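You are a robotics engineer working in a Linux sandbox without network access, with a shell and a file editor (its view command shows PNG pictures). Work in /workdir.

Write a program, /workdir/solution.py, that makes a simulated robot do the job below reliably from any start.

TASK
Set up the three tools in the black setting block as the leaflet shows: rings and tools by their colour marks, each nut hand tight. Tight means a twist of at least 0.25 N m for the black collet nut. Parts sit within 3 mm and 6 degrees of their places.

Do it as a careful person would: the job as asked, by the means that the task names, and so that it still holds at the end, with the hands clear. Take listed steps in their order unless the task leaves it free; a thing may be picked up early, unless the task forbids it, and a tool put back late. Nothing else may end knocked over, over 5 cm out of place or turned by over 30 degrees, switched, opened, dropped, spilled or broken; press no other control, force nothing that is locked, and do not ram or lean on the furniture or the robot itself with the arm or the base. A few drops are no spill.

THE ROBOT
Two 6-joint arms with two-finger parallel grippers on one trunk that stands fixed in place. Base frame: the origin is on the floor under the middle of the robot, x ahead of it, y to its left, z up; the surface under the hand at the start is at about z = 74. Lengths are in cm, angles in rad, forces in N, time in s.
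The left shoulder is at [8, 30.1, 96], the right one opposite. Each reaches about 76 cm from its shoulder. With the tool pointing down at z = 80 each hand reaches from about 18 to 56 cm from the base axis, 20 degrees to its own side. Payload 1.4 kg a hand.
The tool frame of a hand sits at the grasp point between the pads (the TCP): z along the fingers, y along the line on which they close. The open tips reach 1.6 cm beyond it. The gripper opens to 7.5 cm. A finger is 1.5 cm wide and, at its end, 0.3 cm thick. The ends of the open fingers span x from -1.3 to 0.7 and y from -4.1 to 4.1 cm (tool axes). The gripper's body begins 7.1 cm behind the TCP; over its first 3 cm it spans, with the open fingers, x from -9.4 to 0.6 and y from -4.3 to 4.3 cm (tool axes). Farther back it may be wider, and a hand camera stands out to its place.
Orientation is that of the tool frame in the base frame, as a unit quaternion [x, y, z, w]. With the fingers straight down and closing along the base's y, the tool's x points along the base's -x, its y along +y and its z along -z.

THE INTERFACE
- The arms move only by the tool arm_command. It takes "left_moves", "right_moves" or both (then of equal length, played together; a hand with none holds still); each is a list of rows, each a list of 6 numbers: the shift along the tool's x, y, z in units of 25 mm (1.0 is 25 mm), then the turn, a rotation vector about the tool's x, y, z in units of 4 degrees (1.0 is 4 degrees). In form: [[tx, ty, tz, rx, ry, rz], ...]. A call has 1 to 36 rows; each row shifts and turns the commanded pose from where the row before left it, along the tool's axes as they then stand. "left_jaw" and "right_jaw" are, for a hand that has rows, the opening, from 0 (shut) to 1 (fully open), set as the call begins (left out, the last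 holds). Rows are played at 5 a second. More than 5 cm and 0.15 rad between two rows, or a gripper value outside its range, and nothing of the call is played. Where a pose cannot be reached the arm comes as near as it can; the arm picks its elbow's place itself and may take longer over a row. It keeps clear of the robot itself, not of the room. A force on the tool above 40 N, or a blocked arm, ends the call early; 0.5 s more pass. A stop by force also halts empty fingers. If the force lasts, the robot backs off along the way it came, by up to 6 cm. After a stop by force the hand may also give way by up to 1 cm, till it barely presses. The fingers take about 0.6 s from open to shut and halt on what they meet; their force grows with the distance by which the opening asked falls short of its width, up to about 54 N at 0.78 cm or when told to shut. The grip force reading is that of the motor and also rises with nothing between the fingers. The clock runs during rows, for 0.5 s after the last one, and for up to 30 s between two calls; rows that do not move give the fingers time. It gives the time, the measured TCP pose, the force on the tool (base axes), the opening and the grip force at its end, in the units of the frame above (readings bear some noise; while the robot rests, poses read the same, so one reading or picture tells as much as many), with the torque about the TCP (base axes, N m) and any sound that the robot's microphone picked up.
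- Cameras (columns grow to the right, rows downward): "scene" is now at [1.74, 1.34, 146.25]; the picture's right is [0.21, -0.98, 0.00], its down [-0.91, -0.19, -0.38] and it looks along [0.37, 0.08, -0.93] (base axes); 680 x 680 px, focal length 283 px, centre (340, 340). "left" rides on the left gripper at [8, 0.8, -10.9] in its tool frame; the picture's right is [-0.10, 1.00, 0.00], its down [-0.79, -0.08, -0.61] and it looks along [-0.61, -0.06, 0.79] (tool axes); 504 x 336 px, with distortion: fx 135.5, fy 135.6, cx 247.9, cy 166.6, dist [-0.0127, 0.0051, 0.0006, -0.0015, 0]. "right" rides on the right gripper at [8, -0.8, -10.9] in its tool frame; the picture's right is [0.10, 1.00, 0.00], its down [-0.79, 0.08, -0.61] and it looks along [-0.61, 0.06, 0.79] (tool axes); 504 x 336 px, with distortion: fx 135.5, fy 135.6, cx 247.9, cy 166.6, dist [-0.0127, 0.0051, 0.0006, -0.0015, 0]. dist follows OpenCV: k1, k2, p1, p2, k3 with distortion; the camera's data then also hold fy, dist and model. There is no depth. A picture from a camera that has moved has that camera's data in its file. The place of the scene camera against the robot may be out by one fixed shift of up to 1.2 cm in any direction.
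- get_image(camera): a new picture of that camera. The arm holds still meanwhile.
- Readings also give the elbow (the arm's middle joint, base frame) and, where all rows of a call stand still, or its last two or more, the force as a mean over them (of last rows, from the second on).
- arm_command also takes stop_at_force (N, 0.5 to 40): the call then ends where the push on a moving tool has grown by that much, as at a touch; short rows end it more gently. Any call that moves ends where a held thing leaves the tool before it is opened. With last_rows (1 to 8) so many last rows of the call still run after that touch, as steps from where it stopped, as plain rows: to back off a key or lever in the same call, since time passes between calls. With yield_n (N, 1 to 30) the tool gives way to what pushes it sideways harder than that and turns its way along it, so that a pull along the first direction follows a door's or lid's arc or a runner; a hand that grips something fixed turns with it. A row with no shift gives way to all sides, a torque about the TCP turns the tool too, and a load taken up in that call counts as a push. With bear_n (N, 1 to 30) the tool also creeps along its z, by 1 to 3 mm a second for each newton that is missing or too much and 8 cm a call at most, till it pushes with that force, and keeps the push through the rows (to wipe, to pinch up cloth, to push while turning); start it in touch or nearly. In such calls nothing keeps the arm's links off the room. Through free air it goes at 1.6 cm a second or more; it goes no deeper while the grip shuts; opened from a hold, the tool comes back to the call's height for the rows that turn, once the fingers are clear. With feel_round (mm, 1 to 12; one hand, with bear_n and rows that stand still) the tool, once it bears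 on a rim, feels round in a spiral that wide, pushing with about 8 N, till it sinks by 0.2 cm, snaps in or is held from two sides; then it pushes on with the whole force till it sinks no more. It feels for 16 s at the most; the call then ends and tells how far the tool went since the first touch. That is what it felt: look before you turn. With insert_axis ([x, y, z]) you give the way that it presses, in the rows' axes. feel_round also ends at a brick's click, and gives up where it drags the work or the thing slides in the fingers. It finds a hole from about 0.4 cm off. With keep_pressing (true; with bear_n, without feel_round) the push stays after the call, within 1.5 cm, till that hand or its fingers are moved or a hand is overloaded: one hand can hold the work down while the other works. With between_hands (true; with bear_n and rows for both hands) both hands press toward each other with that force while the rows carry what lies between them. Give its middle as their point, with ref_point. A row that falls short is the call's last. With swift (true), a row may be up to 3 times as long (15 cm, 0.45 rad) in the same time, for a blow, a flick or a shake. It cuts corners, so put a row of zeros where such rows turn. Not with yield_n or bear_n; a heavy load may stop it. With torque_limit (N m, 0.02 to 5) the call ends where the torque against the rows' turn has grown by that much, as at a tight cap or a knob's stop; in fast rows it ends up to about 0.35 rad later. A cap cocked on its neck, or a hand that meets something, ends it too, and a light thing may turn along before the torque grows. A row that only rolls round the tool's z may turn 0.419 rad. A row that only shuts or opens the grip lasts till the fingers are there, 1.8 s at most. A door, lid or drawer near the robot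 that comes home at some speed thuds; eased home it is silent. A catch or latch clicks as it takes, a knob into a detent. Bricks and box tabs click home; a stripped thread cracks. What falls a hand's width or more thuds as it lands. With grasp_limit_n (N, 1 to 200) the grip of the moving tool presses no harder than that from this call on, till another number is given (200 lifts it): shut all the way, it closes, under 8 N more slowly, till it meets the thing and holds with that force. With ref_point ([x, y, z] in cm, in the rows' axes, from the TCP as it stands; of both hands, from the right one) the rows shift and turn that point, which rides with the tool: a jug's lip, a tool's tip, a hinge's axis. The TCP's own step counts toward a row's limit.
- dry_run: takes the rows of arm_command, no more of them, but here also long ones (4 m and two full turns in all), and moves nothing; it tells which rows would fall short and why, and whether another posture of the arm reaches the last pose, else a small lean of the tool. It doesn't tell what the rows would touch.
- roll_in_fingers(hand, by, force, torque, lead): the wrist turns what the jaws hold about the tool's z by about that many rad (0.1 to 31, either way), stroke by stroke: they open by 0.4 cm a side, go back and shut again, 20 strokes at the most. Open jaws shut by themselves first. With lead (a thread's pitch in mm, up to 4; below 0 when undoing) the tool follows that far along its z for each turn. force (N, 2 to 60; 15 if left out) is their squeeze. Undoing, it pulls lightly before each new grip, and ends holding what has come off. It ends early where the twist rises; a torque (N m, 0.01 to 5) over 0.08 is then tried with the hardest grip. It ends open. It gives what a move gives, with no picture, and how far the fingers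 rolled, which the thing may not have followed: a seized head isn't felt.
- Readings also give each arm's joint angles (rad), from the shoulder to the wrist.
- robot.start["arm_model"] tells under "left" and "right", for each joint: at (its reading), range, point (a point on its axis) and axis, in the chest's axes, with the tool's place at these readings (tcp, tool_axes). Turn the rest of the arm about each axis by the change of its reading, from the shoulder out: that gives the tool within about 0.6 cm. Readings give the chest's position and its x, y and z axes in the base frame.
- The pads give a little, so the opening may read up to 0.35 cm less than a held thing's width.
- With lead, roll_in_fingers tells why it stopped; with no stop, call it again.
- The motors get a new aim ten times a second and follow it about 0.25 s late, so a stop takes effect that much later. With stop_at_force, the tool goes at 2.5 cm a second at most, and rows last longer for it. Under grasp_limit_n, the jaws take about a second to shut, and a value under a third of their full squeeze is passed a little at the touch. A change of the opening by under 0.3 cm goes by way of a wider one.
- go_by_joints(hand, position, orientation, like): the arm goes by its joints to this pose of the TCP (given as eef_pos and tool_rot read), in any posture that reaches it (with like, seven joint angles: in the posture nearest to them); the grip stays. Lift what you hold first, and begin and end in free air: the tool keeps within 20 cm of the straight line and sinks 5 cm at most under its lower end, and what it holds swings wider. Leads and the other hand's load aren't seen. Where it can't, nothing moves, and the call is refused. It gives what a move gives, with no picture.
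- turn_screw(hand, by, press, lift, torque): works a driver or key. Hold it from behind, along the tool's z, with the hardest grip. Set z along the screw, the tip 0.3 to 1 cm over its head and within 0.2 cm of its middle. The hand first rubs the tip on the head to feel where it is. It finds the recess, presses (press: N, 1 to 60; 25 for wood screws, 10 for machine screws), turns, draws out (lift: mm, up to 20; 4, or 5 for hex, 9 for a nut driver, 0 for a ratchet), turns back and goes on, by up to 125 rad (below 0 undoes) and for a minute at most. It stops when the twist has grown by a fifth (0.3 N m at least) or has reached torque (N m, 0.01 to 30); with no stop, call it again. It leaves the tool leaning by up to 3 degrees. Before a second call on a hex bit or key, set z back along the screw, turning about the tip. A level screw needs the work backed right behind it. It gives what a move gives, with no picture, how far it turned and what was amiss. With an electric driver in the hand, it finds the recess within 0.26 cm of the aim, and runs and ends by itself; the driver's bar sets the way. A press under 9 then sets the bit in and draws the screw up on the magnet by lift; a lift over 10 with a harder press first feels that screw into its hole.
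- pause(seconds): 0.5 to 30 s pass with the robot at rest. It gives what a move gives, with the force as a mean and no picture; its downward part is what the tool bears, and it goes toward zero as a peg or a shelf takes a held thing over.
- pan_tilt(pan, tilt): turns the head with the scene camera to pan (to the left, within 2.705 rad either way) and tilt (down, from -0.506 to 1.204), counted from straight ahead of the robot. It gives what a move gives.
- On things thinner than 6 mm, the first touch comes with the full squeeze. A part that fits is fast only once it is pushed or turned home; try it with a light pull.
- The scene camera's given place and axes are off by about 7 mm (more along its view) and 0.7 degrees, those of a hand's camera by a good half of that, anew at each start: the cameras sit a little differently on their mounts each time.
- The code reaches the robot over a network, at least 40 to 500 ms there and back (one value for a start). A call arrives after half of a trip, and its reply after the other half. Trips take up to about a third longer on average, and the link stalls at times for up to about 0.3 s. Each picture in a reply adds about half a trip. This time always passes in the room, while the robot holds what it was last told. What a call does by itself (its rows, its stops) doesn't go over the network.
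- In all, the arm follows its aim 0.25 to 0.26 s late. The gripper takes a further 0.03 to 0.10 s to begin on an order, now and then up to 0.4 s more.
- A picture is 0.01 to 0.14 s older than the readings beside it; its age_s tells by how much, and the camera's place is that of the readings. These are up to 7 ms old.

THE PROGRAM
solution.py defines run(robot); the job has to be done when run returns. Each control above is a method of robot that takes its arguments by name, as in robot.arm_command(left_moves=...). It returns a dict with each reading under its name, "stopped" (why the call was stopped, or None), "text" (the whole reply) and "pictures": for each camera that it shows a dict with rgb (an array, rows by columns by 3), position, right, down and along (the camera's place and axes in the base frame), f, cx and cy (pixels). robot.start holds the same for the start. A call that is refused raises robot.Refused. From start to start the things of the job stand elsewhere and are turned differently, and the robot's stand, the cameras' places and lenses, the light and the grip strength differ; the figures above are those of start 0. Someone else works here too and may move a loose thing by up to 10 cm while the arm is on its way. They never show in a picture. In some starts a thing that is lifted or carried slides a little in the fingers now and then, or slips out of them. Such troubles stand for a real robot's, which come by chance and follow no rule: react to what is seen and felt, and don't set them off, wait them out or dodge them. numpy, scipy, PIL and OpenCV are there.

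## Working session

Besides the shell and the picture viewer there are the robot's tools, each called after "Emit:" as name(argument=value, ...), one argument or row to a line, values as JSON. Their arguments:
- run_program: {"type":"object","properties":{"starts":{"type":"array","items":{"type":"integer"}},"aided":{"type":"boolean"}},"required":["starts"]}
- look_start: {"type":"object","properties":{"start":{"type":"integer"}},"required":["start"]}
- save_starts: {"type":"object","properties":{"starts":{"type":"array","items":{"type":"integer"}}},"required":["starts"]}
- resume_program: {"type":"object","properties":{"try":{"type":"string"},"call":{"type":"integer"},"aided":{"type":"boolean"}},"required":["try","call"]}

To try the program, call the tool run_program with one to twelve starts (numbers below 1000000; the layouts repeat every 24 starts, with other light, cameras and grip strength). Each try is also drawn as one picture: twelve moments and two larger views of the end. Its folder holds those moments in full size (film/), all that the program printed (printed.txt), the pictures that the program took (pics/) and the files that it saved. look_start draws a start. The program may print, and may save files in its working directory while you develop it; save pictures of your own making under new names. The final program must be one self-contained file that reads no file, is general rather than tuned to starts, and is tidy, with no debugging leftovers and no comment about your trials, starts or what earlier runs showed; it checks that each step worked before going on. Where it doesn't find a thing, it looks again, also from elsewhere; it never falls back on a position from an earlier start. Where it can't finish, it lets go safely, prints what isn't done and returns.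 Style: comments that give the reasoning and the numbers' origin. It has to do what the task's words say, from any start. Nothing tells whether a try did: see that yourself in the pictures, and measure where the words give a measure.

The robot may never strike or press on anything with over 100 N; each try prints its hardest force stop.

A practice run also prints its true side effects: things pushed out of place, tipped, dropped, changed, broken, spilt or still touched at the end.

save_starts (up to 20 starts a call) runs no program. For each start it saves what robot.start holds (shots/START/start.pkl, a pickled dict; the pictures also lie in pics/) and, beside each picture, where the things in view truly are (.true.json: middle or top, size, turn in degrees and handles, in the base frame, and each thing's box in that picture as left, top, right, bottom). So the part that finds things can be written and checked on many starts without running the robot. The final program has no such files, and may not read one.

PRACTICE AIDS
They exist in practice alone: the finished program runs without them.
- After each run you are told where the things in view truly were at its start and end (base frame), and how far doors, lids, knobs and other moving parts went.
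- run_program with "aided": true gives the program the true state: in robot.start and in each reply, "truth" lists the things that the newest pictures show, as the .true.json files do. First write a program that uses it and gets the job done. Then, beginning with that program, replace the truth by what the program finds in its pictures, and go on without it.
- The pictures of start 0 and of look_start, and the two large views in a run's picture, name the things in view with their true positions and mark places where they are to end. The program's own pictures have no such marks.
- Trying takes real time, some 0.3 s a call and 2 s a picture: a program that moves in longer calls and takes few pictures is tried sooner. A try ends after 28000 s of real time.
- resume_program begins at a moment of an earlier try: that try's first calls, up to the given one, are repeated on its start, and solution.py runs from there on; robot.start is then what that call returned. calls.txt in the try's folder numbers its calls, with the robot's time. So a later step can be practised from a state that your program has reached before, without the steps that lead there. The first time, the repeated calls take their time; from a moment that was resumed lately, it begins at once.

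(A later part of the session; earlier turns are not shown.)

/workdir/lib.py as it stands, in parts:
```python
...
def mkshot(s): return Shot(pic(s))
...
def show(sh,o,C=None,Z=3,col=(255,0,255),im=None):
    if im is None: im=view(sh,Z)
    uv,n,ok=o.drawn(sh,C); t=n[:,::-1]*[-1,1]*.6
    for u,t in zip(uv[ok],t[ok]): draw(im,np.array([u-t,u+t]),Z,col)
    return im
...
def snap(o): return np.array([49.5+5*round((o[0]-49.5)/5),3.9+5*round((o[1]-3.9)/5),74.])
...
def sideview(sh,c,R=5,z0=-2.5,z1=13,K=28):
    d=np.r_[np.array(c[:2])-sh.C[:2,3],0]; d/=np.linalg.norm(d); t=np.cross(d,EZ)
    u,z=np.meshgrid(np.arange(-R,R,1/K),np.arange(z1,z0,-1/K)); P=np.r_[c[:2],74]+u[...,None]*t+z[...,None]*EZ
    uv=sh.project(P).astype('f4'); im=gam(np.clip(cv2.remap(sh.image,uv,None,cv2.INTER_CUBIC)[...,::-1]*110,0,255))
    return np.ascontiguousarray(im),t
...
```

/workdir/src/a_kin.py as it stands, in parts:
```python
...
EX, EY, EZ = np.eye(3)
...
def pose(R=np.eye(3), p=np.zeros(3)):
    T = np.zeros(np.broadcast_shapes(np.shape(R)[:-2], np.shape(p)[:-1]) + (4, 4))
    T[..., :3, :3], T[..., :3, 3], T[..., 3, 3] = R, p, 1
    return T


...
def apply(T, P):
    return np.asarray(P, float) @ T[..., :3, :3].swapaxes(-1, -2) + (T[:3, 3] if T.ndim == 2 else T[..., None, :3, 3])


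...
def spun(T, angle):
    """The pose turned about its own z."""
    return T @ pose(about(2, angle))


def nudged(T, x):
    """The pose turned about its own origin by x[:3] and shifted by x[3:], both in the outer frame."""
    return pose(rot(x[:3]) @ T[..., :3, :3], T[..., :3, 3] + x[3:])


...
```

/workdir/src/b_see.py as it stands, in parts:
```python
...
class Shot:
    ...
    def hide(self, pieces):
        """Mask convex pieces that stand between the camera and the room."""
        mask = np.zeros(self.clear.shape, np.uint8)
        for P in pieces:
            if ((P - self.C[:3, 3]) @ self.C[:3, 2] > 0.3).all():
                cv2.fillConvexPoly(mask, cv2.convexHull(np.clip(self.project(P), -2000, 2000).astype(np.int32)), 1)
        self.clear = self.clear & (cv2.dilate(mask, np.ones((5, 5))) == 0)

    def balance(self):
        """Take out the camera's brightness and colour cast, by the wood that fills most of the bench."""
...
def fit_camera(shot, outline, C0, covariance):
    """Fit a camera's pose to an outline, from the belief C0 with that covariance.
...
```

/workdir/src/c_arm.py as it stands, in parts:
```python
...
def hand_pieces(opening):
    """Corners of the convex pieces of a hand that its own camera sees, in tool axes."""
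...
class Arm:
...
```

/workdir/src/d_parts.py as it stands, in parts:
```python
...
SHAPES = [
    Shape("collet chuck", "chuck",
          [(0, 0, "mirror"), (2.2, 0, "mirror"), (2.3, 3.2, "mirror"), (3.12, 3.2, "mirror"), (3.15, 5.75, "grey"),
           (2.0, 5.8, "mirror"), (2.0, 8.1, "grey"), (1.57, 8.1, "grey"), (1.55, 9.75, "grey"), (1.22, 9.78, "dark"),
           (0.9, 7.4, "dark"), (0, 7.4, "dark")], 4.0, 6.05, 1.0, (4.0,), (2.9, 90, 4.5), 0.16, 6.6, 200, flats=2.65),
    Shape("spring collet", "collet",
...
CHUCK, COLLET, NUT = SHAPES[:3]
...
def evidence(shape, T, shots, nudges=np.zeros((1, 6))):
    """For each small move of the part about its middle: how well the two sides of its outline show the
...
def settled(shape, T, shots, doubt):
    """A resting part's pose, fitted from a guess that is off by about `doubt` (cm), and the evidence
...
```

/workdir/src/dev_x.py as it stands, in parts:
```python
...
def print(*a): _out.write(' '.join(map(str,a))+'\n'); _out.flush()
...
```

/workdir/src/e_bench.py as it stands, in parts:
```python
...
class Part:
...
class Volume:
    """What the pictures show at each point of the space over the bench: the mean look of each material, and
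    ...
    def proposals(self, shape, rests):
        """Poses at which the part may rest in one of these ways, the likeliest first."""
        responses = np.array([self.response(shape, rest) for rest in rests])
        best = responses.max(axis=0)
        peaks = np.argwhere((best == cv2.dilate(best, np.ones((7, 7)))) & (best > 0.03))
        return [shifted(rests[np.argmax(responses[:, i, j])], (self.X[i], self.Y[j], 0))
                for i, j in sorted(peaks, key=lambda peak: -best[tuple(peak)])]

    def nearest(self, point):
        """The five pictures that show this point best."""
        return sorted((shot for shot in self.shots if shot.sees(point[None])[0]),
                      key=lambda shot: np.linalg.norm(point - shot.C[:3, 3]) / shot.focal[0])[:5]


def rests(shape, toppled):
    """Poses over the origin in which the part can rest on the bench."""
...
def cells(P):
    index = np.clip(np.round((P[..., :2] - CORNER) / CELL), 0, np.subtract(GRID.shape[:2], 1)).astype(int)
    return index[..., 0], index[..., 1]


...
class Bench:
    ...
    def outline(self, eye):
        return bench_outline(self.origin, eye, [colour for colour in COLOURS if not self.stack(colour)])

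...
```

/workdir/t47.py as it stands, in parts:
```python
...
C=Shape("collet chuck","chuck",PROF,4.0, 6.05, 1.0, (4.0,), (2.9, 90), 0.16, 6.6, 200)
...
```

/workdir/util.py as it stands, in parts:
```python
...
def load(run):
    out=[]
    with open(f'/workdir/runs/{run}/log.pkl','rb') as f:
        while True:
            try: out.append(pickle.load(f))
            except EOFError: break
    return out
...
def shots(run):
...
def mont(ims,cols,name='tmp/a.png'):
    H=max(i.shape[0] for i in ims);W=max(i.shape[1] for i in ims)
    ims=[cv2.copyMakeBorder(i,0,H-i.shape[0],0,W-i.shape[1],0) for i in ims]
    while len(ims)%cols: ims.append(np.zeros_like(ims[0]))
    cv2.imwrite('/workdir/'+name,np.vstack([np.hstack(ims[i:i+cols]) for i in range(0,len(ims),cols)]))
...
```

```bash
cd /workdir; cat src/d_parts.py; cat t51.py
```

```text
# ---------------------------------------------------------------------------------------------
# The parts

MATERIALS = ("mirror", "grey", "dark", "gold") + COLOURS + ("wood",)
NOTHING = -1


def materials(shot):
    """How much each pixel looks like each material, 0 to 1. The bounds lie between the values that the
    surfaces show in balanced pictures: wood has a redness of 0.2 and a blueness of -0.28, steel 0.07 and -0.03.
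    Upright steel mirrors the bench and has no look of its own."""
    def ramp(x, none, full):
        return np.clip((x - none) / (full - none), 0, 1)

    if shot.materials is None:
        rgb = np.log(shot.image + 0.06)
        light, red, blue = rgb.mean(axis=-1), rgb[..., 0] - rgb[..., 1], rgb[..., 2] - rgb[..., 1]
        warm = ramp(abs(red - 0.23), 0.3, 0.15)
        shot.materials = np.stack([
            np.zeros_like(light),
            ramp(abs(blue), 0.22, 0.09) * ramp(abs(red - 0.07), 0.25, 0.12) * ramp(light, -1.0, -0.5),
            ramp(light, -0.3, -1.0) * ramp(abs(red - 0.12), 0.45, 0.3) * ramp(abs(blue + 0.15), 0.55, 0.35),
            ramp(blue, -0.35, -0.6) * warm,
            ramp(red, 0.35, 0.7) * ramp(blue, -0.7, -0.4),
            ramp(blue, -0.45, -0.8) * warm,
            ramp(red, 0.0, -0.35) * ramp(blue, 0.0, -0.2),
            ramp(abs(blue + 0.3), 0.17, 0.09) * ramp(abs(red - 0.2), 0.12, 0.06) * ramp(light, -1.1, -0.7)], axis=-1)
    return shot.materials


class Shape:
    """A turned part. Its profile runs from the foot up the outside and down the bore, as (radius,
    height, material up to the next corner); it was measured in close pictures. `tip` is how far above
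    the foot the fingertips end, `seat` the foot's height over the bench in its place, and `gates`
    the heights at which it may catch on the way there. `lying` is for a part that has toppled: the height
    of its foot's middle, the tilt of its axis, and how far from the foot its widest part can be gripped.
    `sure` is the evidence from which it counts as seen: between what it gives and what other things give."""

    FINE = 0.025

    def __init__(self, name, step, profile, width, tip, seat, gates, lying, sure,
                 weight=0.5, squeeze=40, colour=None, flats=np.inf):
        self.name, self.step, self.colour, self.flats, self.sure = name, step, colour, flats, sure
        self.width, self.tip, self.seat, self.gates, self.lying = width, tip, seat, gates, lying
        self.weight, self.squeeze = weight, squeeze                     # N
        self.corners = np.array([corner[:2] for corner in profile])
        self.material = np.array([MATERIALS.index(corner[2]) for corner in profile] + [NOTHING])
        self.radius, self.height = self.corners.max(axis=0)
        self.opening = width + 2.0
        self.slim = self.height > 6 * width                             # these stand only in the tool stand
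        self.hover = max(self.height - tip + 1.5, 3.5)                  # from this far up the fingers clear its top
        # The part's axis crosses the pads 0.7 cm from their ends, or 1.1 cm where the part is big enough.
        self.pad = np.array([-0.1, 0, 0.9 if self.height < 5 else 0.5])
        self.tips = np.array([(x, 0, z) for z, back, _ in FINGER[:3] for x in (0.6, -back)]) - self.pad
        self.sides = list(zip(self.corners, np.roll(self.corners, -1, axis=0)))
        self.normals = unit(np.array([(b[1] - a[1], a[0] - b[0]) for a, b in self.sides]))
        # The section as a picture: each cell inside holds the number of the nearest side.
        grid = np.stack(np.meshgrid(np.arange(0, self.radius + 0.1, self.FINE),
                                    np.arange(0, self.height + 0.1, self.FINE)), axis=-1)
        inside = cv2.fillPoly(np.zeros(grid.shape[:2], np.uint8), [np.round(self.corners / self.FINE).astype(np.int32)], 1)
        away = [np.linalg.norm(a + np.clip((grid - a) @ (b - a) / np.sum((b - a) ** 2), 0.02, 0.98)[..., None] * (b - a)
                               - grid, axis=-1) + 9 * (a[0] == b[0] == 0) for a, b in self.sides]
        self.section = np.where(inside, np.argmin(away, axis=0), NOTHING)
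        self.skin = np.vstack([self.circle(*(a + (b - a) * share), 0.35) for a, b in self.sides
                               for share in np.linspace(0, 1, int(np.linalg.norm(b - a) / 0.5) + 1, endpoint=False)])

    def grasp(self, heading, lean):
        """The tool's pose in the axes of the standing part."""
        R = attitude(heading, lean)
        return pose(R, np.multiply.outer(self.tip - (R[..., 2, :] @ self.tips.T).min(axis=-1), EZ) - R @ self.pad)

    def side_grasp(self, R):
        """The tool's pose in the axes of the lying part, given its axes there. The fingertips end on the bench at most."""
        height, tilt, waist = self.lying
        up = about(1, np.radians(tilt))[2]
        lowest = height + waist * up[2] + (up @ R @ self.tips.T).min(axis=-1)
        return pose(R, waist * EZ - R @ self.pad + np.multiply.outer(np.maximum(0.05 - lowest, 0), up))

    def circle(self, r, z, spacing):
        P = r * ring_of(int(2 * np.pi * r / spacing) + 1) + z * EZ
        P[:, 1] = np.clip(P[:, 1], -self.flats, self.flats)
        return P

    def side_at(self, P):
        """The side nearest to each point that lies inside the part."""
        rows, columns = self.section.shape
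        r = np.minimum(np.hypot(P[..., 0], P[..., 1]) / self.FINE + 0.5, columns - 1).astype(int)
        z = np.clip(P[..., 2] / self.FINE + 0.5, -1, rows - 1)
        side, across = np.where(z < 0, NOTHING, self.section[z.astype(int), r]), np.abs(P[..., 1]) - self.flats
        return np.where(across > 0, NOTHING, np.where(across > -0.06, np.minimum(side, 0), side))   # flats are as side 0

    def first_hit(self, eye, up, P):
        """Follow the rays from the eye through the points: the material that each meets, and how far past its point."""
        ray, reach = unit(P - eye), np.hypot(self.radius, self.height / 2)
        depth = ((self.height / 2 * EZ - P) * ray).sum(axis=1)[:, None] + np.arange(-reach, reach, 0.06)
        sides = self.side_at((P[:, None] + depth[..., None] * ray[:, None]).astype(np.float32))
        rows, first = np.arange(len(P)), np.argmax(sides != NOTHING, axis=1)
        side, depth = sides[rows, first], depth[rows, first]
        return self.shown(side, P + depth[:, None] * ray, eye, up), np.where(side == NOTHING, np.inf, depth)

    def shown(self, sides, P, eye, up):
        """The material that these sides show at the points P. Steel that has toppled looks grey only
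        where it mirrors the room above."""
        material = self.material[sides]
        if abs(up[2]) > 0.7:
            return material
        normal = self.normals[sides][..., :1] * unit(P * (1, 1, 0)) + self.normals[sides][..., 1:] * EZ
        view = unit(eye - P)
        facing = (normal * view).sum(axis=-1)
        return np.where((material == 0) | (material == 1), 2 * facing * (normal @ up) > view @ up, material)

    def edges(self, eye, up):
        """Points and directions of all rims and limbs, and of the bands of light on toppled steel."""
        for side, ((r0, z0), (r1, z1)) in enumerate(self.sides):
            if r0 > 0.45:
                P = self.circle(r0, z0, 0.3)
                yield P, np.roll(P, -1, axis=0) - np.roll(P, 1, axis=0)
            if z1 - z0 < 0.45:
                continue
            cosine = (r0 + (r1 - r0) * (eye[2] - z0) / (z1 - z0)) / np.hypot(*eye[:2])
            ways = [about(2, np.arctan2(eye[1], eye[0]) + turn * np.arccos(cosine))[:, 0] for turn in (1, -1) if abs(cosine) < 1]
            round_about = ring_of(120)
            looks = self.shown(np.full(120, side), (r0 + r1) / 2 * round_about + (z0 + z1) / 2 * EZ, eye, up)
            for u in ways + list(round_about[looks != np.roll(looks, 1)]):
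                if max(r0, r1) * abs(u[1]) < self.flats:
                    share = np.arange(0.15, z1 - z0 - 0.1, 0.25) / (z1 - z0)
                    yield (np.outer(r0 + (r1 - r0) * share, u) + np.outer(z0 + (z1 - z0) * share, EZ),
                           np.tile((r1 - r0) * u + (z1 - z0) * EZ, (len(share), 1)))

    def outline(self, T, shot):
        """The edges that the picture shows of the part at pose T, with the materials on their two sides."""
        eye, up = apply(inv(T), shot.C[:3, 3]), T[2, :3]
        P, along = map(np.vstack, zip(*self.edges(eye, up)))
        out = unit(np.cross(along, P - eye))
        (a, depth_a), (b, depth_b) = self.first_hit(eye, up, P - 0.1 * out), self.first_hit(eye, up, P + 0.1 * out)
        swap = (depth_b < depth_a) & ((a == NOTHING) | (b != 0)) | (a == 0) & (b != NOTHING)
        a, b, out[swap] = np.where(swap, b, a), np.where(swap, a, b), -out[swap]
        ok = (a != b) & (np.minimum(depth_a, depth_b) > -0.7) & shot.sees(apply(T, P))
        outline = Outline()
        outline.add(P[ok], unit(along[ok]), out[ok], (0, 0, 0))
        return outline.placed(T), np.maximum(np.c_[a, b][ok], 0)


def tool(name, colour, head, width, lying):
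    shank = [(0, 0, "mirror"), (0.58, 0, "mirror"), (0.58, 4.05, colour)]
    return Shape(name, "tool", shank + head, width, 5.5, 8.4, (11.8,), lying + (6.7,), 0.27, colour=colour)


SHAPES = [
    Shape("collet chuck", "chuck",
          [(0, 0, "mirror"), (2.2, 0, "mirror"), (2.3, 3.2, "mirror"), (3.12, 3.2, "mirror"), (3.15, 5.75, "grey"),
           (2.0, 5.8, "mirror"), (2.0, 8.1, "grey"), (1.57, 8.1, "grey"), (1.55, 9.75, "grey"), (1.22, 9.78, "dark"),
           (0.9, 7.4, "dark"), (0, 7.4, "dark")], 4.0, 6.05, 1.0, (4.0,), (2.9, 90, 4.5), 0.16, 6.6, 200, flats=2.65),
    Shape("spring collet", "collet",
          [(0.55, 0, "mirror"), (0.9, 0, "mirror"), (1.25, 2.5, "mirror"), (1.2, 3.1, "grey"), (1.05, 3.4, "grey"),
           (0.58, 3.35, "dark")], 2.5, 2.05, 8.4, (10.8,), (0.85, 82, 2.9), 0.38),
    Shape("collet nut", "nut",
          [(1.6, 0, "dark"), (2.1, 0, "dark"), (2.1, 1.8, "dark"), (1.95, 1.85, "dark"), (1.87, 2.3, "dark"),
           (0.9, 2.3, "dark"), (0.9, 1.8, "dark"), (1.6, 1.8, "dark")], 4.2, 0.45, 10.75, (11.8,), (2.1, 90, 1.2), 0.31, 1.0),
    tool("twist drill", "red", [(0.58, 5.55, "gold"), (0.48, 11.1, "gold"), (0, 11.4, "gold")], 1.2, (0.58, 90)),
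    tool("countersink", "yellow", [(0.58, 5.7, "dark"), (1.2, 6.1, "dark"), (1.25, 7.2, "dark"), (0, 8.5, "dark")],
         2.5, (0.55, 83)),
    tool("edge finder", "green", [(0.58, 5.65, "dark"), (0.85, 5.7, "dark"), (0.85, 8.6, "dark"), (0.2, 8.8, "mirror"),
                                  (0.2, 10.4, "mirror"), (0.4, 10.8, "mirror"), (0, 11.2, "mirror")], 1.7, (0.55, 87)),
] + [Shape(c + " ring", "ring", [(2.1, 0, c), (2.65, 0, c), (2.6, 1.36, c), (2.12, 1.4, c)],
           5.3, 0.2, 6.8, (10.8, 9.1), (2.65, 90, 0.7), 0.33, 0.1, 35, c) for c in COLOURS]
CHUCK, COLLET, NUT = SHAPES[:3]
STEPS = ("chuck", "ring", "collet", "nut", "tool")                       # the leaflet's order


def evidence(shape, T, shots, nudges=np.zeros((1, 6))):
    """For each small move of the part about its middle: how well the two sides of its outline show the
    materials that they should (-1 to 1). Also the weight of what is in view."""
    middle, total, weight = apply(T, shape.height / 2 * EZ), np.zeros(len(nudges)), 0.0
    for shot in shots:
        sharpness = shot.focal[0] / np.linalg.norm(middle - shot.C[:3, 3])          # px per cm
        if sharpness < 2.5:
            continue
        outline, sides = shape.outline(T, shot)
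        outline, sides = outline.keep(sides[:, 0] > 0), sides[sides[:, 0] > 0]
        if not len(sides):
            continue
        across = max(1.1, 0.16 * sharpness) * outline.drawn(shot)[1][:, None]
        uv = shot.project(outline.P[:, None] + nudges[:, 3:] + np.cross(nudges[:, :3], (outline.P - middle)[:, None]))
        step = sample(materials(shot), uv - across) - sample(materials(shot), uv + across)
        rows = np.arange(len(sides))
        g = (step[rows, :, sides[:, 0]] - step[rows, :, sides[:, 1]]) / (1 + (sides[:, 1:] > 0))
        total, weight = total + min(sharpness, 8) * g.sum(axis=0), weight + min(sharpness, 8) * len(g)
    return total / max(weight, 60.0), weight


def moved(shape, T, x):
    """The pose after a turn x[:3] about the part's middle and a shift x[3:]."""
    half = pose(p=shape.height / 2 * EZ)
    return nudged(T @ half, x) @ inv(half)


def search(shape, T, shots, spread, rounds=(1.0, 0.35)):
    """The best of poses drawn round T, in narrowing rounds. The columns of `spread` are the ways the pose may be off."""
    draws = np.random.default_rng(1).uniform(-1.7, 1.7, (300, spread.shape[1]))
    draws[0] = 0
    for scale in rounds:
        nudges = scale * draws @ spread.T
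        scores = evidence(shape, T, shots, nudges)[0]
        T = moved(shape, T, nudges[np.argmax(scores)])
    return T, scores.max()


def fit_part(shape, T, shots, spread, reaches=(3, 2, 2)):
    """Fit the outline to the pictures' edges. Returns the pose and the share of the points that lie on an edge."""
    x, information, share = np.zeros(spread.shape[1]), np.eye(spread.shape[1]), 0.0
    for reach in reaches:
        at, seen, count = moved(shape, T, spread @ x), [], 0
        for shot in shots:
            outline = shape.outline(at, shot)[0]
            if len(outline.P):
                index, found, normal = outline.match(shot, shot.C, reach)
                seen.append((shot, apply(inv(at), outline.P[index]), found, normal))
                count += len(outline.P)
        if count < 10:
            return T, 0.0
        x, _, r = robust_fit(lambda v: np.concatenate([
            ((shot.project(apply(moved(shape, T, spread @ v), P)) - found) * normal).sum(axis=1)
            for shot, P, found, normal in seen]), x, np.zeros(len(x)), information, reach / 3, sigma=1.5)
        share = (np.abs(r) < 1.0).sum() / count
    return moved(shape, T, spread @ x), share


def freedom(**ways):
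    """A `spread` from named ways in the base frame: turns rx, ry, rz (rad) and shifts x, y, z (cm)."""
    return np.array([size * np.eye(6)[("rx", "ry", "rz", "x", "y", "z").index(way)] for way, size in ways.items()]).T


def lies(T):
    return abs(T[2, 2]) < 0.7


def settled(shape, T, shots, doubt):
    """A resting part's pose, fitted from a guess that is off by about `doubt` (cm), and the evidence
    for it, counted so that 1 is enough."""
    ways = dict(x=doubt, y=doubt, rz=0.3 * doubt) if lies(T) else dict(x=doubt, y=doubt)
    T, score = search(shape, T, shots, freedom(**ways))
    if score > 0.7 * shape.sure:
        if shape is CHUCK and not lies(T):
            turns = spun(T, np.radians(np.arange(-90, 90, 10)))
            T, ways["rz"] = max(turns, key=lambda U: evidence(shape, U, shots)[0][0]), 0.3
        T, share = fit_part(shape, T, shots, 0.6 * freedom(**ways))
        score = max(score, evidence(shape, T, shots)[0][0])
        if lies(T):                           # only the finer edges tell its head from its foot
            return T, (score + share) / 2 / max(shape.sure, 0.3)
    return T, score / shape.sure


def standing(shape, seat, shots):
    """How high a part stands over its seat, and the evidence that it is there at all."""
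    T, score = search(shape, raised(seat, 1.0), shots, freedom(x=0.06, y=0.06, z=1.2), (1.0, 0.3))
    T = fit_part(shape, T, shots, freedom(x=0.05, y=0.05, z=0.3))[0]
    return T[2, 3] - seat[2, 3], max(score, evidence(shape, T, shots)[0][0])


def centred(hold):
    """A pose in tool axes as the closed pads leave it: the part's axis lies midway between them."""
    axis = hold[:3, 2] * (1, 0, 1)
    return pose(rot(np.cross(hold[:3, 2], axis / np.linalg.norm(axis))) @ hold[:3, :3], hold[:3, 3] * (1, 0, 1))


def in_hand(shape, T, hold, shot):
    """A held part's pose in tool axes, and the evidence for it. One picture can't tell lower from nearer, but
    between the pads a part only slides the way its weight pulls, or swings about them."""
    def ways(slide, swing):
        pivot = np.r_[T[:3, 1], np.cross(T[:3, 1], apply(T @ hold, shape.height / 2 * EZ) - apply(T, 0.8 * EZ))]
        return np.array([np.r_[0, 0, 0, 0.04 * np.cross(EZ, T[:3, 1])], np.r_[0, 0, 0, slide * EZ], swing * pivot]).T

    slid = search(shape, raised(T @ hold, -0.7), [shot], ways(0.5, 0.17), (1.0, 0.5, 0.2))[0]
    fits = [fit_part(shape, T @ hold, [shot], ways(0.2, 0.015)), fit_part(shape, slid, [shot], ways(0.2, 0.1))]
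    scores = [evidence(shape, U, [shot])[0][0] + share for U, share in fits]
    risen = (apply(fits[1][0], shape.height / 2 * EZ) - apply(T @ hold, shape.height / 2 * EZ))[2] > 0.35
    best = int(scores[1] > scores[0] + 0.2 and not risen)               # a slide or swing has to show clearly
    return inv(T) @ fits[best][0], scores[best]
"""take_in on calibrated surveys: cal N.. | top N.."""
import sys,time
exec(open('lib.py').read())
np.set_printoptions(precision=2,suppress=True,linewidth=200)
def report(tag,B,tr,off):
    bad=[]; E=[]; tr=[t for t in tr if shape_of(t) and t['centre'][2]>70]; used=set()
    for p in B.parts:
        m=apply(p.T,p.shape.height/2*EZ)+off; L=[(np.linalg.norm(t['centre']-m),i) for i,t in enumerate(tr) if shape_of(t) is p.shape]; d,i=min(L,default=(99,0)); t=tr[i]
        tilt=np.degrees(np.arccos(p.T[2,2]))
        if d>.8 or abs(tilt-t['tilt'])>15: bad.append('%s at %s tilt %.0f off %.1f'%(p.shape.name,m[:2],tilt,d))
        else: E.append(d); used.add(i)
    bad+=['missed %s tilt %d'%(t['name'],t['tilt']) for i,t in enumerate(tr) if i not in used]
    print(tag,len(B.parts),'max err %.2f'%max(E),bad,flush=True)
if sys.argv[1]=='cal':
    for st in map(int,sys.argv[2:]):
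        o,S=cal(st); B=Bench(o); t0=time.time(); B.take_in(S); report('%d %.0fs'%(st,time.time()-t0),B,truth_of(st),snap(o)-o)
else:
    D=pickle.load(open('tmp/top.pkl','rb')); ims=[]
    import gzip
    for idx in map(int,sys.argv[2:]):
        run,S,tr,origin,fixed,off=D[idx]
        for s in S: s.image=s.image.astype('f4'); s.materials=None; s.softened={}
        ck=pickle.load(gzip.open(sorted(glob.glob('runs/%s/ck_*.pkl'%run),key=lambda f:int(f.split('_')[-1][:-4]))[0]))
        B=Bench(origin); B.fixed=fixed.astype('f4'); B.first_clutter=ck['clutter'].astype('f4'); t0=time.time(); B.take_in(S); report('%d %.0fs'%(idx,time.time()-t0),B,tr,off)
        h=B.heights(B.parts); im=np.dstack([B.fixed>0,h>0,B.clutter>0])[20:200,30:400].astype('u1')*200; ims.append(im[::-1,::-1])
        for s in S: s.materials=None; s.image=None
    cv2.imwrite('tmp/c%s.png'%sys.argv[2],cv2.resize(np.vstack([np.hstack(ims[i:i+2]) for i in range(0,len(ims)-1,2)]),None,fx=1.8,fy=1.8,interpolation=0))
```

```bash
cd /workdir; cat util.py | head -40; cat src/b_see.py | sed -n 1,110p
```

```text
import pickle,json,glob,os,sys
exec(open('/workdir/src/a_kin.py').read())
np.set_printoptions(precision=3,suppress=True,linewidth=170)
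def load(run):
    out=[]
    with open(f'/workdir/runs/{run}/log.pkl','rb') as f:
        while True:
            try: out.append(pickle.load(f))
            except EOFError: break
    return out
def Tof(r,h): return pose(Rotation.from_quat(r[h+'_tool_rot']).as_matrix(),r[h+'_eef_pos'])
def qof(r,h): return np.delete(r[h+'_joint angles'],2)
def img(run,n,c): return cv2.imread(f'/workdir/runs/{run}/pics/{n:03d}_{c}.png')
def shots(run):
    L=load(run); out=[]; last=None; truth=None
    files={c:sorted(glob.glob(f'/workdir/runs/{run}/pics/*_{c}.png'),key=lambda f:int(os.path.basename(f).split('_')[0])) for c in ('left','right','scene')}
    for n,name,k,r in L:
        if 'left_eef_pos' in r: last=r
        if r.get('truth'): truth=r['truth']
        for c,p in r.get('pictures',{}).items():
            d=dict(p,n=n,cam=c,run=run,truth=truth,last=last); d['file']=files[c].pop(0); d['bgr']=cv2.imread(d['file'])
            d['C']=pose(np.array([p['right'],p['down'],p['along']]).T,p['position'])
            if c!='scene': d['T']=Tof(last,c); d['q']=qof(last,c)
            out.append(d)
    return out
def proj(s,P,C=None):
    C=s['C'] if C is None else C
    X=(np.asarray(P,float)-C[:3,3])@C[:3,:3]; z=np.maximum(X[...,2],1e-3); x=X[...,0]/z; y=X[...,1]/z
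    if 'dist' in s:
        k1,k2,p1,p2,_=s['dist']; r2=np.minimum(x*x+y*y,8); g=1+k1*r2+k2*r2*r2
        x,y=x*g+2*p1*x*y+p2*(r2+2*x*x),y*g+p1*(r2+2*y*y)+2*p2*x*y
    return np.stack([s['cx']+s['f']*x,s['cy']+s.get('fy',s['f'])*y],-1)
def circ(c,r,z,n=40):
    a=np.linspace(0,2*np.pi,n); return np.c_[c[0]+r*np.cos(a),c[1]+r*np.sin(a),np.full(n,z)]
def draw(im,uv,S,col=(255,0,255),off=0.5):
    cv2.polylines(im,[np.clip(((uv+off)*S-.5)*16,-1e6,1e6).astype('i4')],False,col,1,cv2.LINE_AA,4)
def mont(ims,cols,name='tmp/a.png'):
    H=max(i.shape[0] for i in ims);W=max(i.shape[1] for i in ims)
    ims=[cv2.copyMakeBorder(i,0,H-i.shape[0],0,W-i.shape[1],0) for i in ims]
    while len(ims)%cols: ims.append(np.zeros_like(ims[0]))


# ---------------------------------------------------------------------------------------------
# Pictures, and fitting outlines to their edges

WOOD = np.array([1.24, 1.0, 0.74], np.float32)   # every picture is balanced to give the bench this colour
DARK, BRIGHT = (-1, -1, -1), (1, 1, 1)


def sample(image, uv):
    """The image's channels at these pixels."""
    flat = np.clip(uv, -9.0, 999.0).astype(np.float32).reshape(-1, 2)
    n, width = len(flat), 1000                                          # remap takes maps of limited size only
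    grid = np.concatenate([flat, np.zeros((width - n % width, 2), np.float32)]).reshape(-1, width, 2)
    out = cv2.remap(image, grid, None, cv2.INTER_LINEAR, borderMode=cv2.BORDER_REPLICATE)
    return out.reshape(-1, image.shape[2])[:n].reshape(uv.shape[:-1] + image.shape[2:])


class Shot:
    """One picture with its camera. `C` is the camera's pose (axes: right, down, along)."""

    def __init__(self, picture):
        self.C = pose(np.array([picture[k] for k in ("right", "down", "along")]).T, picture["position"])
        self.focal = np.array([picture["f"], picture.get("fy", picture["f"])])
        self.centre = np.array([picture["cx"], picture["cy"]]) - 0.5    # pixel middles lie at whole numbers
        self.dist = picture.get("dist")
        self.image = cv2.GaussianBlur(np.asarray(picture["rgb"], np.float32), (0, 0), 0.6)
        self.clear = np.ones(self.image.shape[:2], bool)                # False where the robot hides the room
        self.softened, self.materials = {}, None

    def hide(self, pieces):
        """Mask convex pieces that stand between the camera and the room."""
        mask = np.zeros(self.clear.shape, np.uint8)
        for P in pieces:
            if ((P - self.C[:3, 3]) @ self.C[:3, 2] > 0.3).all():
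                cv2.fillConvexPoly(mask, cv2.convexHull(np.clip(self.project(P), -2000, 2000).astype(np.int32)), 1)
        self.clear = self.clear & (cv2.dilate(mask, np.ones((5, 5))) == 0)

    def balance(self):
        """Take out the camera's brightness and colour cast, by the wood that fills most of the bench."""
        x, y = np.meshgrid(np.arange(28.0, 76.0, 1.5), np.arange(-60.0, 60.0, 1.5))
        P = np.c_[x.ravel(), y.ravel(), np.full(x.size, TABLE)]
        rgb = self.sample(self.project(P[self.sees(P)])) if self.sees(P).any() else np.zeros((0, 3))
        wood = rgb[(rgb[:, 0] > 1.25 * rgb[:, 2]) & (rgb[:, 0] < 2.6 * rgb[:, 2]) & (rgb[:, 1] > 25)]
        level = np.median(wood, axis=0) if len(wood) > 30 else self.image.mean() * WOOD
        self.image *= (WOOD / level).astype(np.float32)

    def project(self, P, C=None):
        C = self.C if C is None else C
        X = (np.asarray(P, float) - C[:3, 3]) @ C[:3, :3]
        z = np.maximum(X[..., 2], 1e-2)
        x, y = X[..., 0] / z, X[..., 1] / z
        if self.dist is not None:
            k1, k2, p1, p2 = self.dist[:4]
            r2 = np.minimum(x * x + y * y, 6.0)
            g = 1 + k1 * r2 + k2 * r2 * r2
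            x, y = (x * g + 2 * p1 * x * y + p2 * (r2 + 2 * np.minimum(x * x, 6.0)),
                    y * g + 2 * p2 * x * y + p1 * (r2 + 2 * np.minimum(y * y, 6.0)))
        return np.stack([x, y], axis=-1) * self.focal + self.centre

    def open_at(self, uv, margin=3):
        h, w = self.clear.shape
        u, v = uv[..., 0], uv[..., 1]
        inside = (u > margin) & (u < w - 1 - margin) & (v > margin) & (v < h - 1 - margin)
        return inside & self.clear[np.clip(v, 0, h - 1).astype(int), np.clip(u, 0, w - 1).astype(int)]

    def sees(self, P, C=None):
        C = self.C if C is None else C
        return self.open_at(self.project(P, C)) & ((P - C[:3, 3]) @ C[:3, 2] > 1.0)

    def sample(self, uv, blur=0):
        if blur and blur not in self.softened:
            self.softened[blur] = cv2.GaussianBlur(self.image, (0, 0), blur)
        return sample(self.softened[blur] if blur else self.image, uv)


class Outline:
    """Points on the edges of a model, each with the edge's direction, the way out of the thing, and
    the colour by which the thing differs from what lies beyond (zero: either way round)."""

    def __init__(self):
        self.P, self.along, self.out, self.step = (np.zeros((0, 3)) for _ in range(4))

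    def add(self, P, along, out, step):
        step = np.asarray(step, float)
        step = step / np.maximum(np.linalg.norm(step, axis=-1, keepdims=True), 1e-9)
        for name, value in zip(("P", "along", "out", "step"), (P, along, out, step)):
            setattr(self, name, np.vstack([getattr(self, name), np.broadcast_to(value, np.shape(P))]))

    def line(self, a, b, n, out, step):
        a, b = np.array(a, float), np.array(b, float)
        share = 0.07 + 0.86 * (np.arange(n) + 0.5) / n                  # corners are blurred: keep off them
        self.add(a + np.outer(share, b - a), (b - a) / np.linalg.norm(b - a), out, step)

    def keep(self, mask):
        self.P, self.along, self.out, self.step = self.P[mask], self.along[mask], self.out[mask], self.step[mask]
        return self

    def placed(self, T):
        other = Outline()
        other.add(apply(T, self.P), self.along @ T[:3, :3].T, self.out @ T[:3, :3].T, self.step)
        return other

    def drawn(self, shot, C=None):
        """Pixel, outward normal and visibility of each point."""
        uv = shot.project(self.P, C)
        t = shot.project(self.P + 0.05 * self.along, C) - uv
        normal = t[:, ::-1] * [-1, 1] / (np.linalg.norm(t, axis=1, keepdims=True) + 1e-9)
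        outward = ((shot.project(self.P + 0.05 * self.out, C) - uv) * normal).sum(axis=1)
        return uv, normal * np.where(outward < 0, -1, 1)[:, None], shot.sees(self.P, C)
```

```bash
cd /workdir; cat >> lib.py <<'E'
def looks(run,a,b):
    """the hand pictures of calls a..b as the program had them: (shot, note)"""
    L=load(run); notes={n:k for n,name,k,r in L if name=='note' and 'C' in k}; out=[]
    for s in shots(run):
        if a<=s['n']<=b and s['n'] in notes:
            k=notes[s['n']]; sh=mkshot(s); sh.C=k['C']; sh.hide(apply(k['T'],P) for P in hand_pieces(k['opening'])); sh.balance(); sh.n=s['n']; sh.truth=s['truth']; out.append((sh,k))
    return out
def bench_at(run,n):
    import gzip
    d=pickle.load(gzip.open('/workdir/runs/%s/ck_%d.pkl'%(run,n))); B=Bench(d['origin']); B.fixed,B.clutter,B.first_clutter=(d[k].astype('f4') for k in('fixed','clutter','first'))
    for v in d['parts']:
        p=Part(None,None); vars(p).update(v); p.shape=next(s for s in SHAPES if s.name==v['shape']); B.parts.append(p)
    arms=[]
    for v in d['arms']:
        a=Arm.__new__(Arm); vars(a).update(v); a.part=None if v['part'] is None else B.parts[v['part']]; arms.append(a)
    return B,arms
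def survey_of(run,n):
    """bench, shots of the survey that ends at call n"""
    H=[s for s,k in looks(run,n-17,n)][-12:]; B=bench_at(run,n)[0]
    sc=mkshot([s for s in shots(run) if s['cam']=='scene' and s['n']<n][-1]); sc.balance(); sc.C=nudged(sc.C,fit_camera(sc,B.outline(sc.C[:3,3]),sc.C,np.diag([.015]*3+[1.5]*3)**2)[0])
    return B,[sc]+H
E
cat > t54.py <<'E'
from lib import *
B,S=survey_of('027_start159',23); off=snap(B.origin)-B.origin; print(B.origin,snap(B.origin))
off=np.array([59.4,3.9,74])-B.origin
c=np.array([68.3,8.3,74])-off; V=Volume(S)
P=V.proposals(CHUCK,rests(CHUCK,False)); print([(i,T[:2,3]) for i,T in enumerate(P) if np.linalg.norm(T[:3,3]-c)<4],len(P), B.fixed[cells(c)])
N=V.nearest(c+5*EZ); T=spun(pose(p=c),np.radians(-95))
print(settled(CHUCK,T,N,.45)[1],[round(evidence(CHUCK,T,[s])[0][0],2) for s in N])
mont([sideview(s,c,K=20)[0] for s in N]+[cv2.resize((B.fixed*9).astype('u1')[100:200,170:290][::-1,::-1],None,fx=3,fy=3,interpolation=0)[...,None].repeat(3,2)],6)
print([(p.shape.name,p.T[:2,3]+off[:2]) for p in B.parts])
E
python3 t54.py
```

```text
[62.   3.8 74. ] [59.5  3.9 74. ]
[(46, array([71.,  8.]))] 159 0.0
0.8322061336809672 [np.float64(0.02), np.float64(0.15), np.float64(0.12), np.float64(0.15), np.float64(0.09)]
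[('collet chuck', array([47.63 , 28.677])), ('collet chuck', array([48.638, -5.64 ])), ('countersink', array([ 72.543, -31.299])), ('edge finder', array([ 65.825, -24.068])), ('twist drill', array([ 65.853, -29.588])), ('collet nut', array([ 43.753, -18.21 ])), ('collet nut', array([ 40.765, -10.102])), ('collet nut', array([44.525,  2.998])), ('spring collet', array([ 42.74 , -26.185])), ('spring collet', array([ 50.123, -12.795])), ('spring collet', array([ 46.588, -37.347])), ('red ring', array([43.318, 18.838])), ('yellow ring', array([51.952, 20.714])), ('green ring', array([51.504, 37.948]))]
```

View /workdir/tmp/a.png

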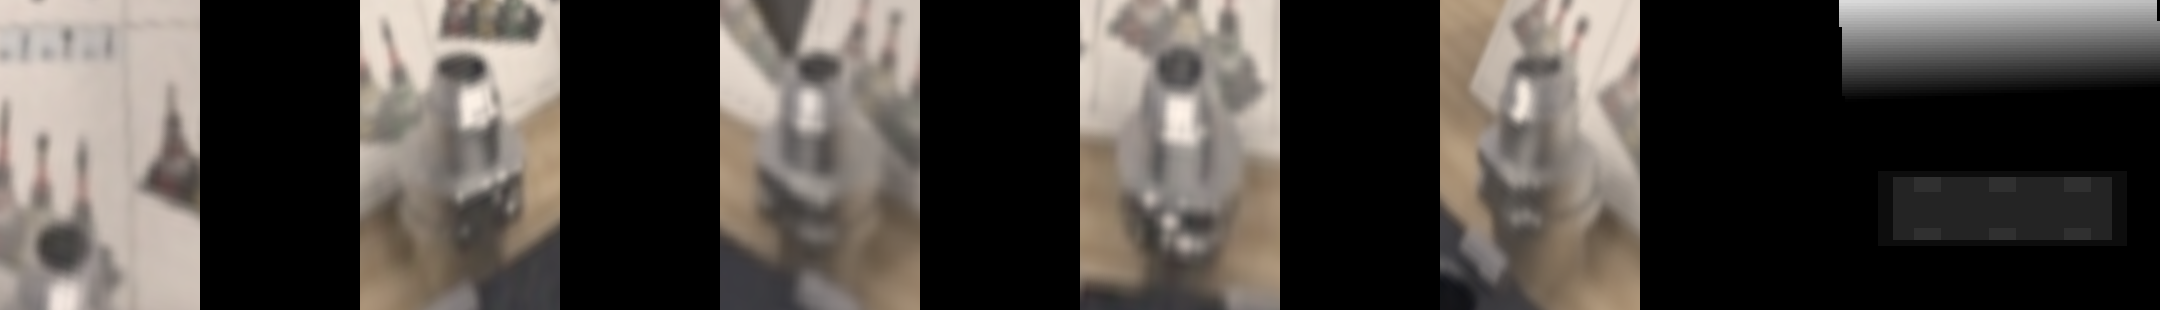

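```bash
cd /workdir; cat >> t54.py <<'E'
print([S.index(s) for s in N]); 
for s in N[:1]+S[:1]: print(s.C[:3,3], fit_camera(s,B.outline(s.C[:3,3]),s.C,np.diag([.015]*3+[1.5]*3)**2)[::2])
mont([show(N[0],B.outline(N[0].C[:3,3]),Z=2)[:700,:1100] if N[0] is not S[0] else show(S[0],B.outline(S[0].C[:3,3]),Z=2)[300:900,200:1200]],1)
E
python3 t54.py | tail -3; sed -n 111,246p src/b_see.py
```

```text
[7, 9, 12, 0, 10]
[ 40.498  11.205 105.902] (array([-0.008, -0.032,  0.026,  1.056,  1.789, -1.571]), np.float64(0.23394495412844038))
[  4.968  -0.264 147.775] (array([-0.   ,  0.005,  0.   ,  0.385, -0.006,  0.317]), np.float64(0.8697478991596639))

    def contrast(self, difference):
        """How well colour differences across the edges (points on the first axis) agree with the model."""
        step = self.step.reshape((len(self.P),) + (1,) * (difference.ndim - 2) + (3,))
        return np.where(step.any(axis=-1), (difference * step).sum(axis=-1), np.linalg.norm(difference, axis=-1))

    def match(self, shot, C, reach):
        """The strongest fitting edge within `reach` px across each point: indices, pixels, normals."""
        uv, normal, ok = self.drawn(shot, C)
        offsets = np.arange(-reach - 1, reach + 1.01, 0.5)
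        across = uv[:, None] + offsets[:, None] * normal[:, None]
        side = 0.8 * (normal[:, ::-1] * [-1, 1])[:, None]
        profile = (shot.sample(across - side) + shot.sample(across) + shot.sample(across + side)) / 3
        g, offsets = self.contrast(profile[:, :-2] - profile[:, 2:]), offsets[1:-1]
        best = np.argmax((g * (1 - 0.3 * (offsets / reach) ** 2))[:, 1:-1], axis=1) + 1
        a, b, c = (g[np.arange(len(g)), best + k] for k in (-1, 0, 1))
        shift = offsets[best] + 0.25 * (a - c) / np.minimum(a - 2 * b + c, -1e-6)
        ok &= (b > 0.03) & (b >= a) & (b >= c)                          # 0.03 is about twice the grain
        return np.nonzero(ok)[0], (uv + shift[:, None] * normal)[ok], normal[ok]


def robust_fit(residuals, x, mean, information, scale, sigma=0.7, rounds=3):
    """Gauss-Newton on pixel residuals with Cauchy weights and a Gaussian prior. Neighbouring edge points
    err together, so `sigma` is set well above the 0.25 px by which they scatter."""
    for _ in range(rounds):
        r = residuals(x)
        J = np.array([(residuals(x + 1e-4 * e) - r) / 1e-4 for e in np.eye(len(x))]).T
        weight = 1 / (1 + (r / scale) ** 2) / sigma ** 2
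        H = J.T @ (J * weight[:, None]) + information
        x = x - np.linalg.solve(H, J.T @ (weight * r) + information @ (x - mean))
    return x, np.linalg.inv(H), residuals(x)


def fit_camera(shot, outline, C0, covariance):
    """Fit a camera's pose to an outline, from the belief C0 with that covariance.
    Returns the nudge, its covariance, and the share of the visible points that lie on an edge."""
    information = np.linalg.inv(covariance)
    uv, normal, visible = outline.drawn(shot, C0)
    if visible.sum() < 12:
        return np.zeros(6), covariance, 0.0

    def refine(x, reaches):
        for reach in reaches:
            index, found, n = outline.match(shot, nudged(C0, x), reach)
            x, cov, r = robust_fit(
                lambda v: ((shot.project(outline.P[index], nudged(C0, v)) - found) * n).sum(axis=1),
                x, np.zeros(6), information, reach / 4)
        return x, cov, (np.abs(r) < 0.8).sum() / max(shot.sees(outline.P, nudged(C0, x)).sum(), 12)

    draws = np.random.default_rng(0).standard_normal((1500, 6)) @ np.linalg.cholesky(covariance).T
    spread = np.mean([np.median(np.abs(shot.project(outline.P[visible], nudged(C0, x)) - uv[visible]))
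                      for x in draws[:10]])
    if spread < 1.0:
        return refine(np.zeros(6), (4, 2, 2))
    # Too unsure for a local search: score poses drawn from the belief on a blurred picture first.
    scores = []
    for x in draws:
        p = shot.project(outline.P, nudged(C0, x))
        g = outline.contrast(shot.sample(p - 2.5 * normal, 2.0) - shot.sample(p + 2.5 * normal, 2.0))
        scores.append(np.clip(g, -0.2, 0.2)[shot.open_at(p)].sum())
    starts = [np.zeros(6)] + list(draws[np.argsort(scores)[-5:]])
    return max((refine(x, (7, 4, 3, 2, 2)) for x in starts), key=lambda fit: fit[2])


# The setting block and the bench round it, measured in hand-camera pictures. Origin: on the bench
# under the middle bore. The block is bolted down with its length along y, the red place on the left.
COLOURS = ("red", "yellow", "green")
BORE_Y = {"red": 10.0, "yellow": 0.0, "green": -10.0}
BLOCK_TOP = 4.0
PAINT = {"red": (0.85, 0.35, 0.35), "yellow": (0.75, 0.65, 0.1), "green": (0.3, 0.85, 0.4)}


def ring_of(n):
    angle = np.linspace(0, 2 * np.pi, n, endpoint=False)
    return np.c_[np.cos(angle), np.sin(angle), np.zeros(n)]


def bench_outline(origin, eye, empty=COLOURS):
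    """The fixed edges that a camera at `eye` can see; `empty` names the bores that hold nothing."""
    x, y, z = eye - origin
    o = Outline()
    for colour, m in BORE_Y.items():
        if x < -6.0:
            for s in (1, -1):
                o.line((-4.13, m + 2.57 * s, 1.2), (-4.13, m + 2.57 * s, 3.66), 4, s * EY, PAINT[colour])
            for h, s in ((1.2, -1), (3.66, 1)):
                o.line((-4.13, m - 2.57, h), (-4.13, m + 2.57, h), 7, s * EZ, PAINT[colour])
        if colour in empty:
            u = ring_of(20)
            u = u[np.abs(u[:, 0]) < 0.75]                               # the rest lies behind the lugs
            o.add(2.37 * u + (0, m, BLOCK_TOP), np.cross(EZ, u), u, DARK)
    if x < 3.9:
        for a, b in ((-14, -12), (-7.5, -2.5), (2.5, 7.5), (12, 14)):
            o.line((3.91, a, 4.04), (3.91, b, 4.04), 4, EX + EZ, DARK)
    if x < -4.8:
        o.line((-4.81, -16.4, 0), (-4.81, 16.4, 0), 30, -EX - EZ, DARK)
    for s in (1, -1):
        if y * s > 16.4:
            o.line((-4.8, 16.41 * s, 0), (4.8, 16.41 * s, 0), 8, s * EY, DARK)
        if 14.5 - y * s > 0.9 * (z - BLOCK_TOP):
            o.line((-0.8, 14.48 * s, 4.04), (3.9, 14.48 * s, 4.04), 6, s * EY + EZ, DARK)
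        for tape in (40.89, -40.99):                                    # the yellow tapes, 1.9 cm wide
            o.line((-22, tape + 0.96 * s, 0), (30, tape + 0.96 * s, 0), 24, s * EY, (0.1, 0.25, -1))
    if x > -23.5:
        o.line((-24.54, -70, 0), (-24.54, 70, 0), 50, -EX, (1, 0.5, -0.3))   # the bench's front edge
    return o.placed(pose(p=origin))


def leaflet_outline():
    """The leaflet, from the middle of its lower edge: 42 cm wide, it rises 26.5 cm over a depth of 14.6."""
    o = Outline()
    o.line((0, -21, 0.1), (0, 21, 0.1), 30, -EX - EZ, (0.2, 0.5, 1))
    o.line((14.6, -21, 26.5), (14.6, 21, 26.5), 20, EX + EZ, (1, 1, 0.3))
    for s in (1, -1):
        o.line((0, 21 * s, 0.1), (14.6, 21 * s, 26.5), 24, s * EY, BRIGHT)
    return o


def slide(outline, shots, middle, reach, turns=(0.0,)):
    """Where on the bench an outline fits best, within `reach` (x, y) of a point."""
    shifts = np.mgrid[-reach[0]:reach[0]:0.6, -reach[1]:reach[1]:0.6, 0:1].reshape(3, -1).T
    scores = np.zeros((len(turns), len(shifts)))
    for k, turn in enumerate(turns):
        placed = outline.placed(pose(about(2, turn), middle))
        for shot in shots:
            uv, across = shot.project(placed.P[:, None] + shifts), 2.0 * placed.drawn(shot)[1][:, None]
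            g = placed.contrast(shot.sample(uv - across, 1.5) - shot.sample(uv + across, 1.5))
            scores[k] += (np.clip(g, -0.2, 0.2) * shot.open_at(uv)).sum(axis=0)
    k, best = np.unravel_index(np.argmax(scores), scores.shape)
    return pose(about(2, turns[k]), middle + shifts[best])


def find_block(shot):
    """Where the block's origin lies, by sliding the bench's outline over the scene picture."""
    middle = np.array([55.0, 0.0, TABLE])
    return slide(bench_outline(np.zeros(3), shot.C[:3, 3] - middle), [shot], middle, (20, 40))[:3, 3]
```

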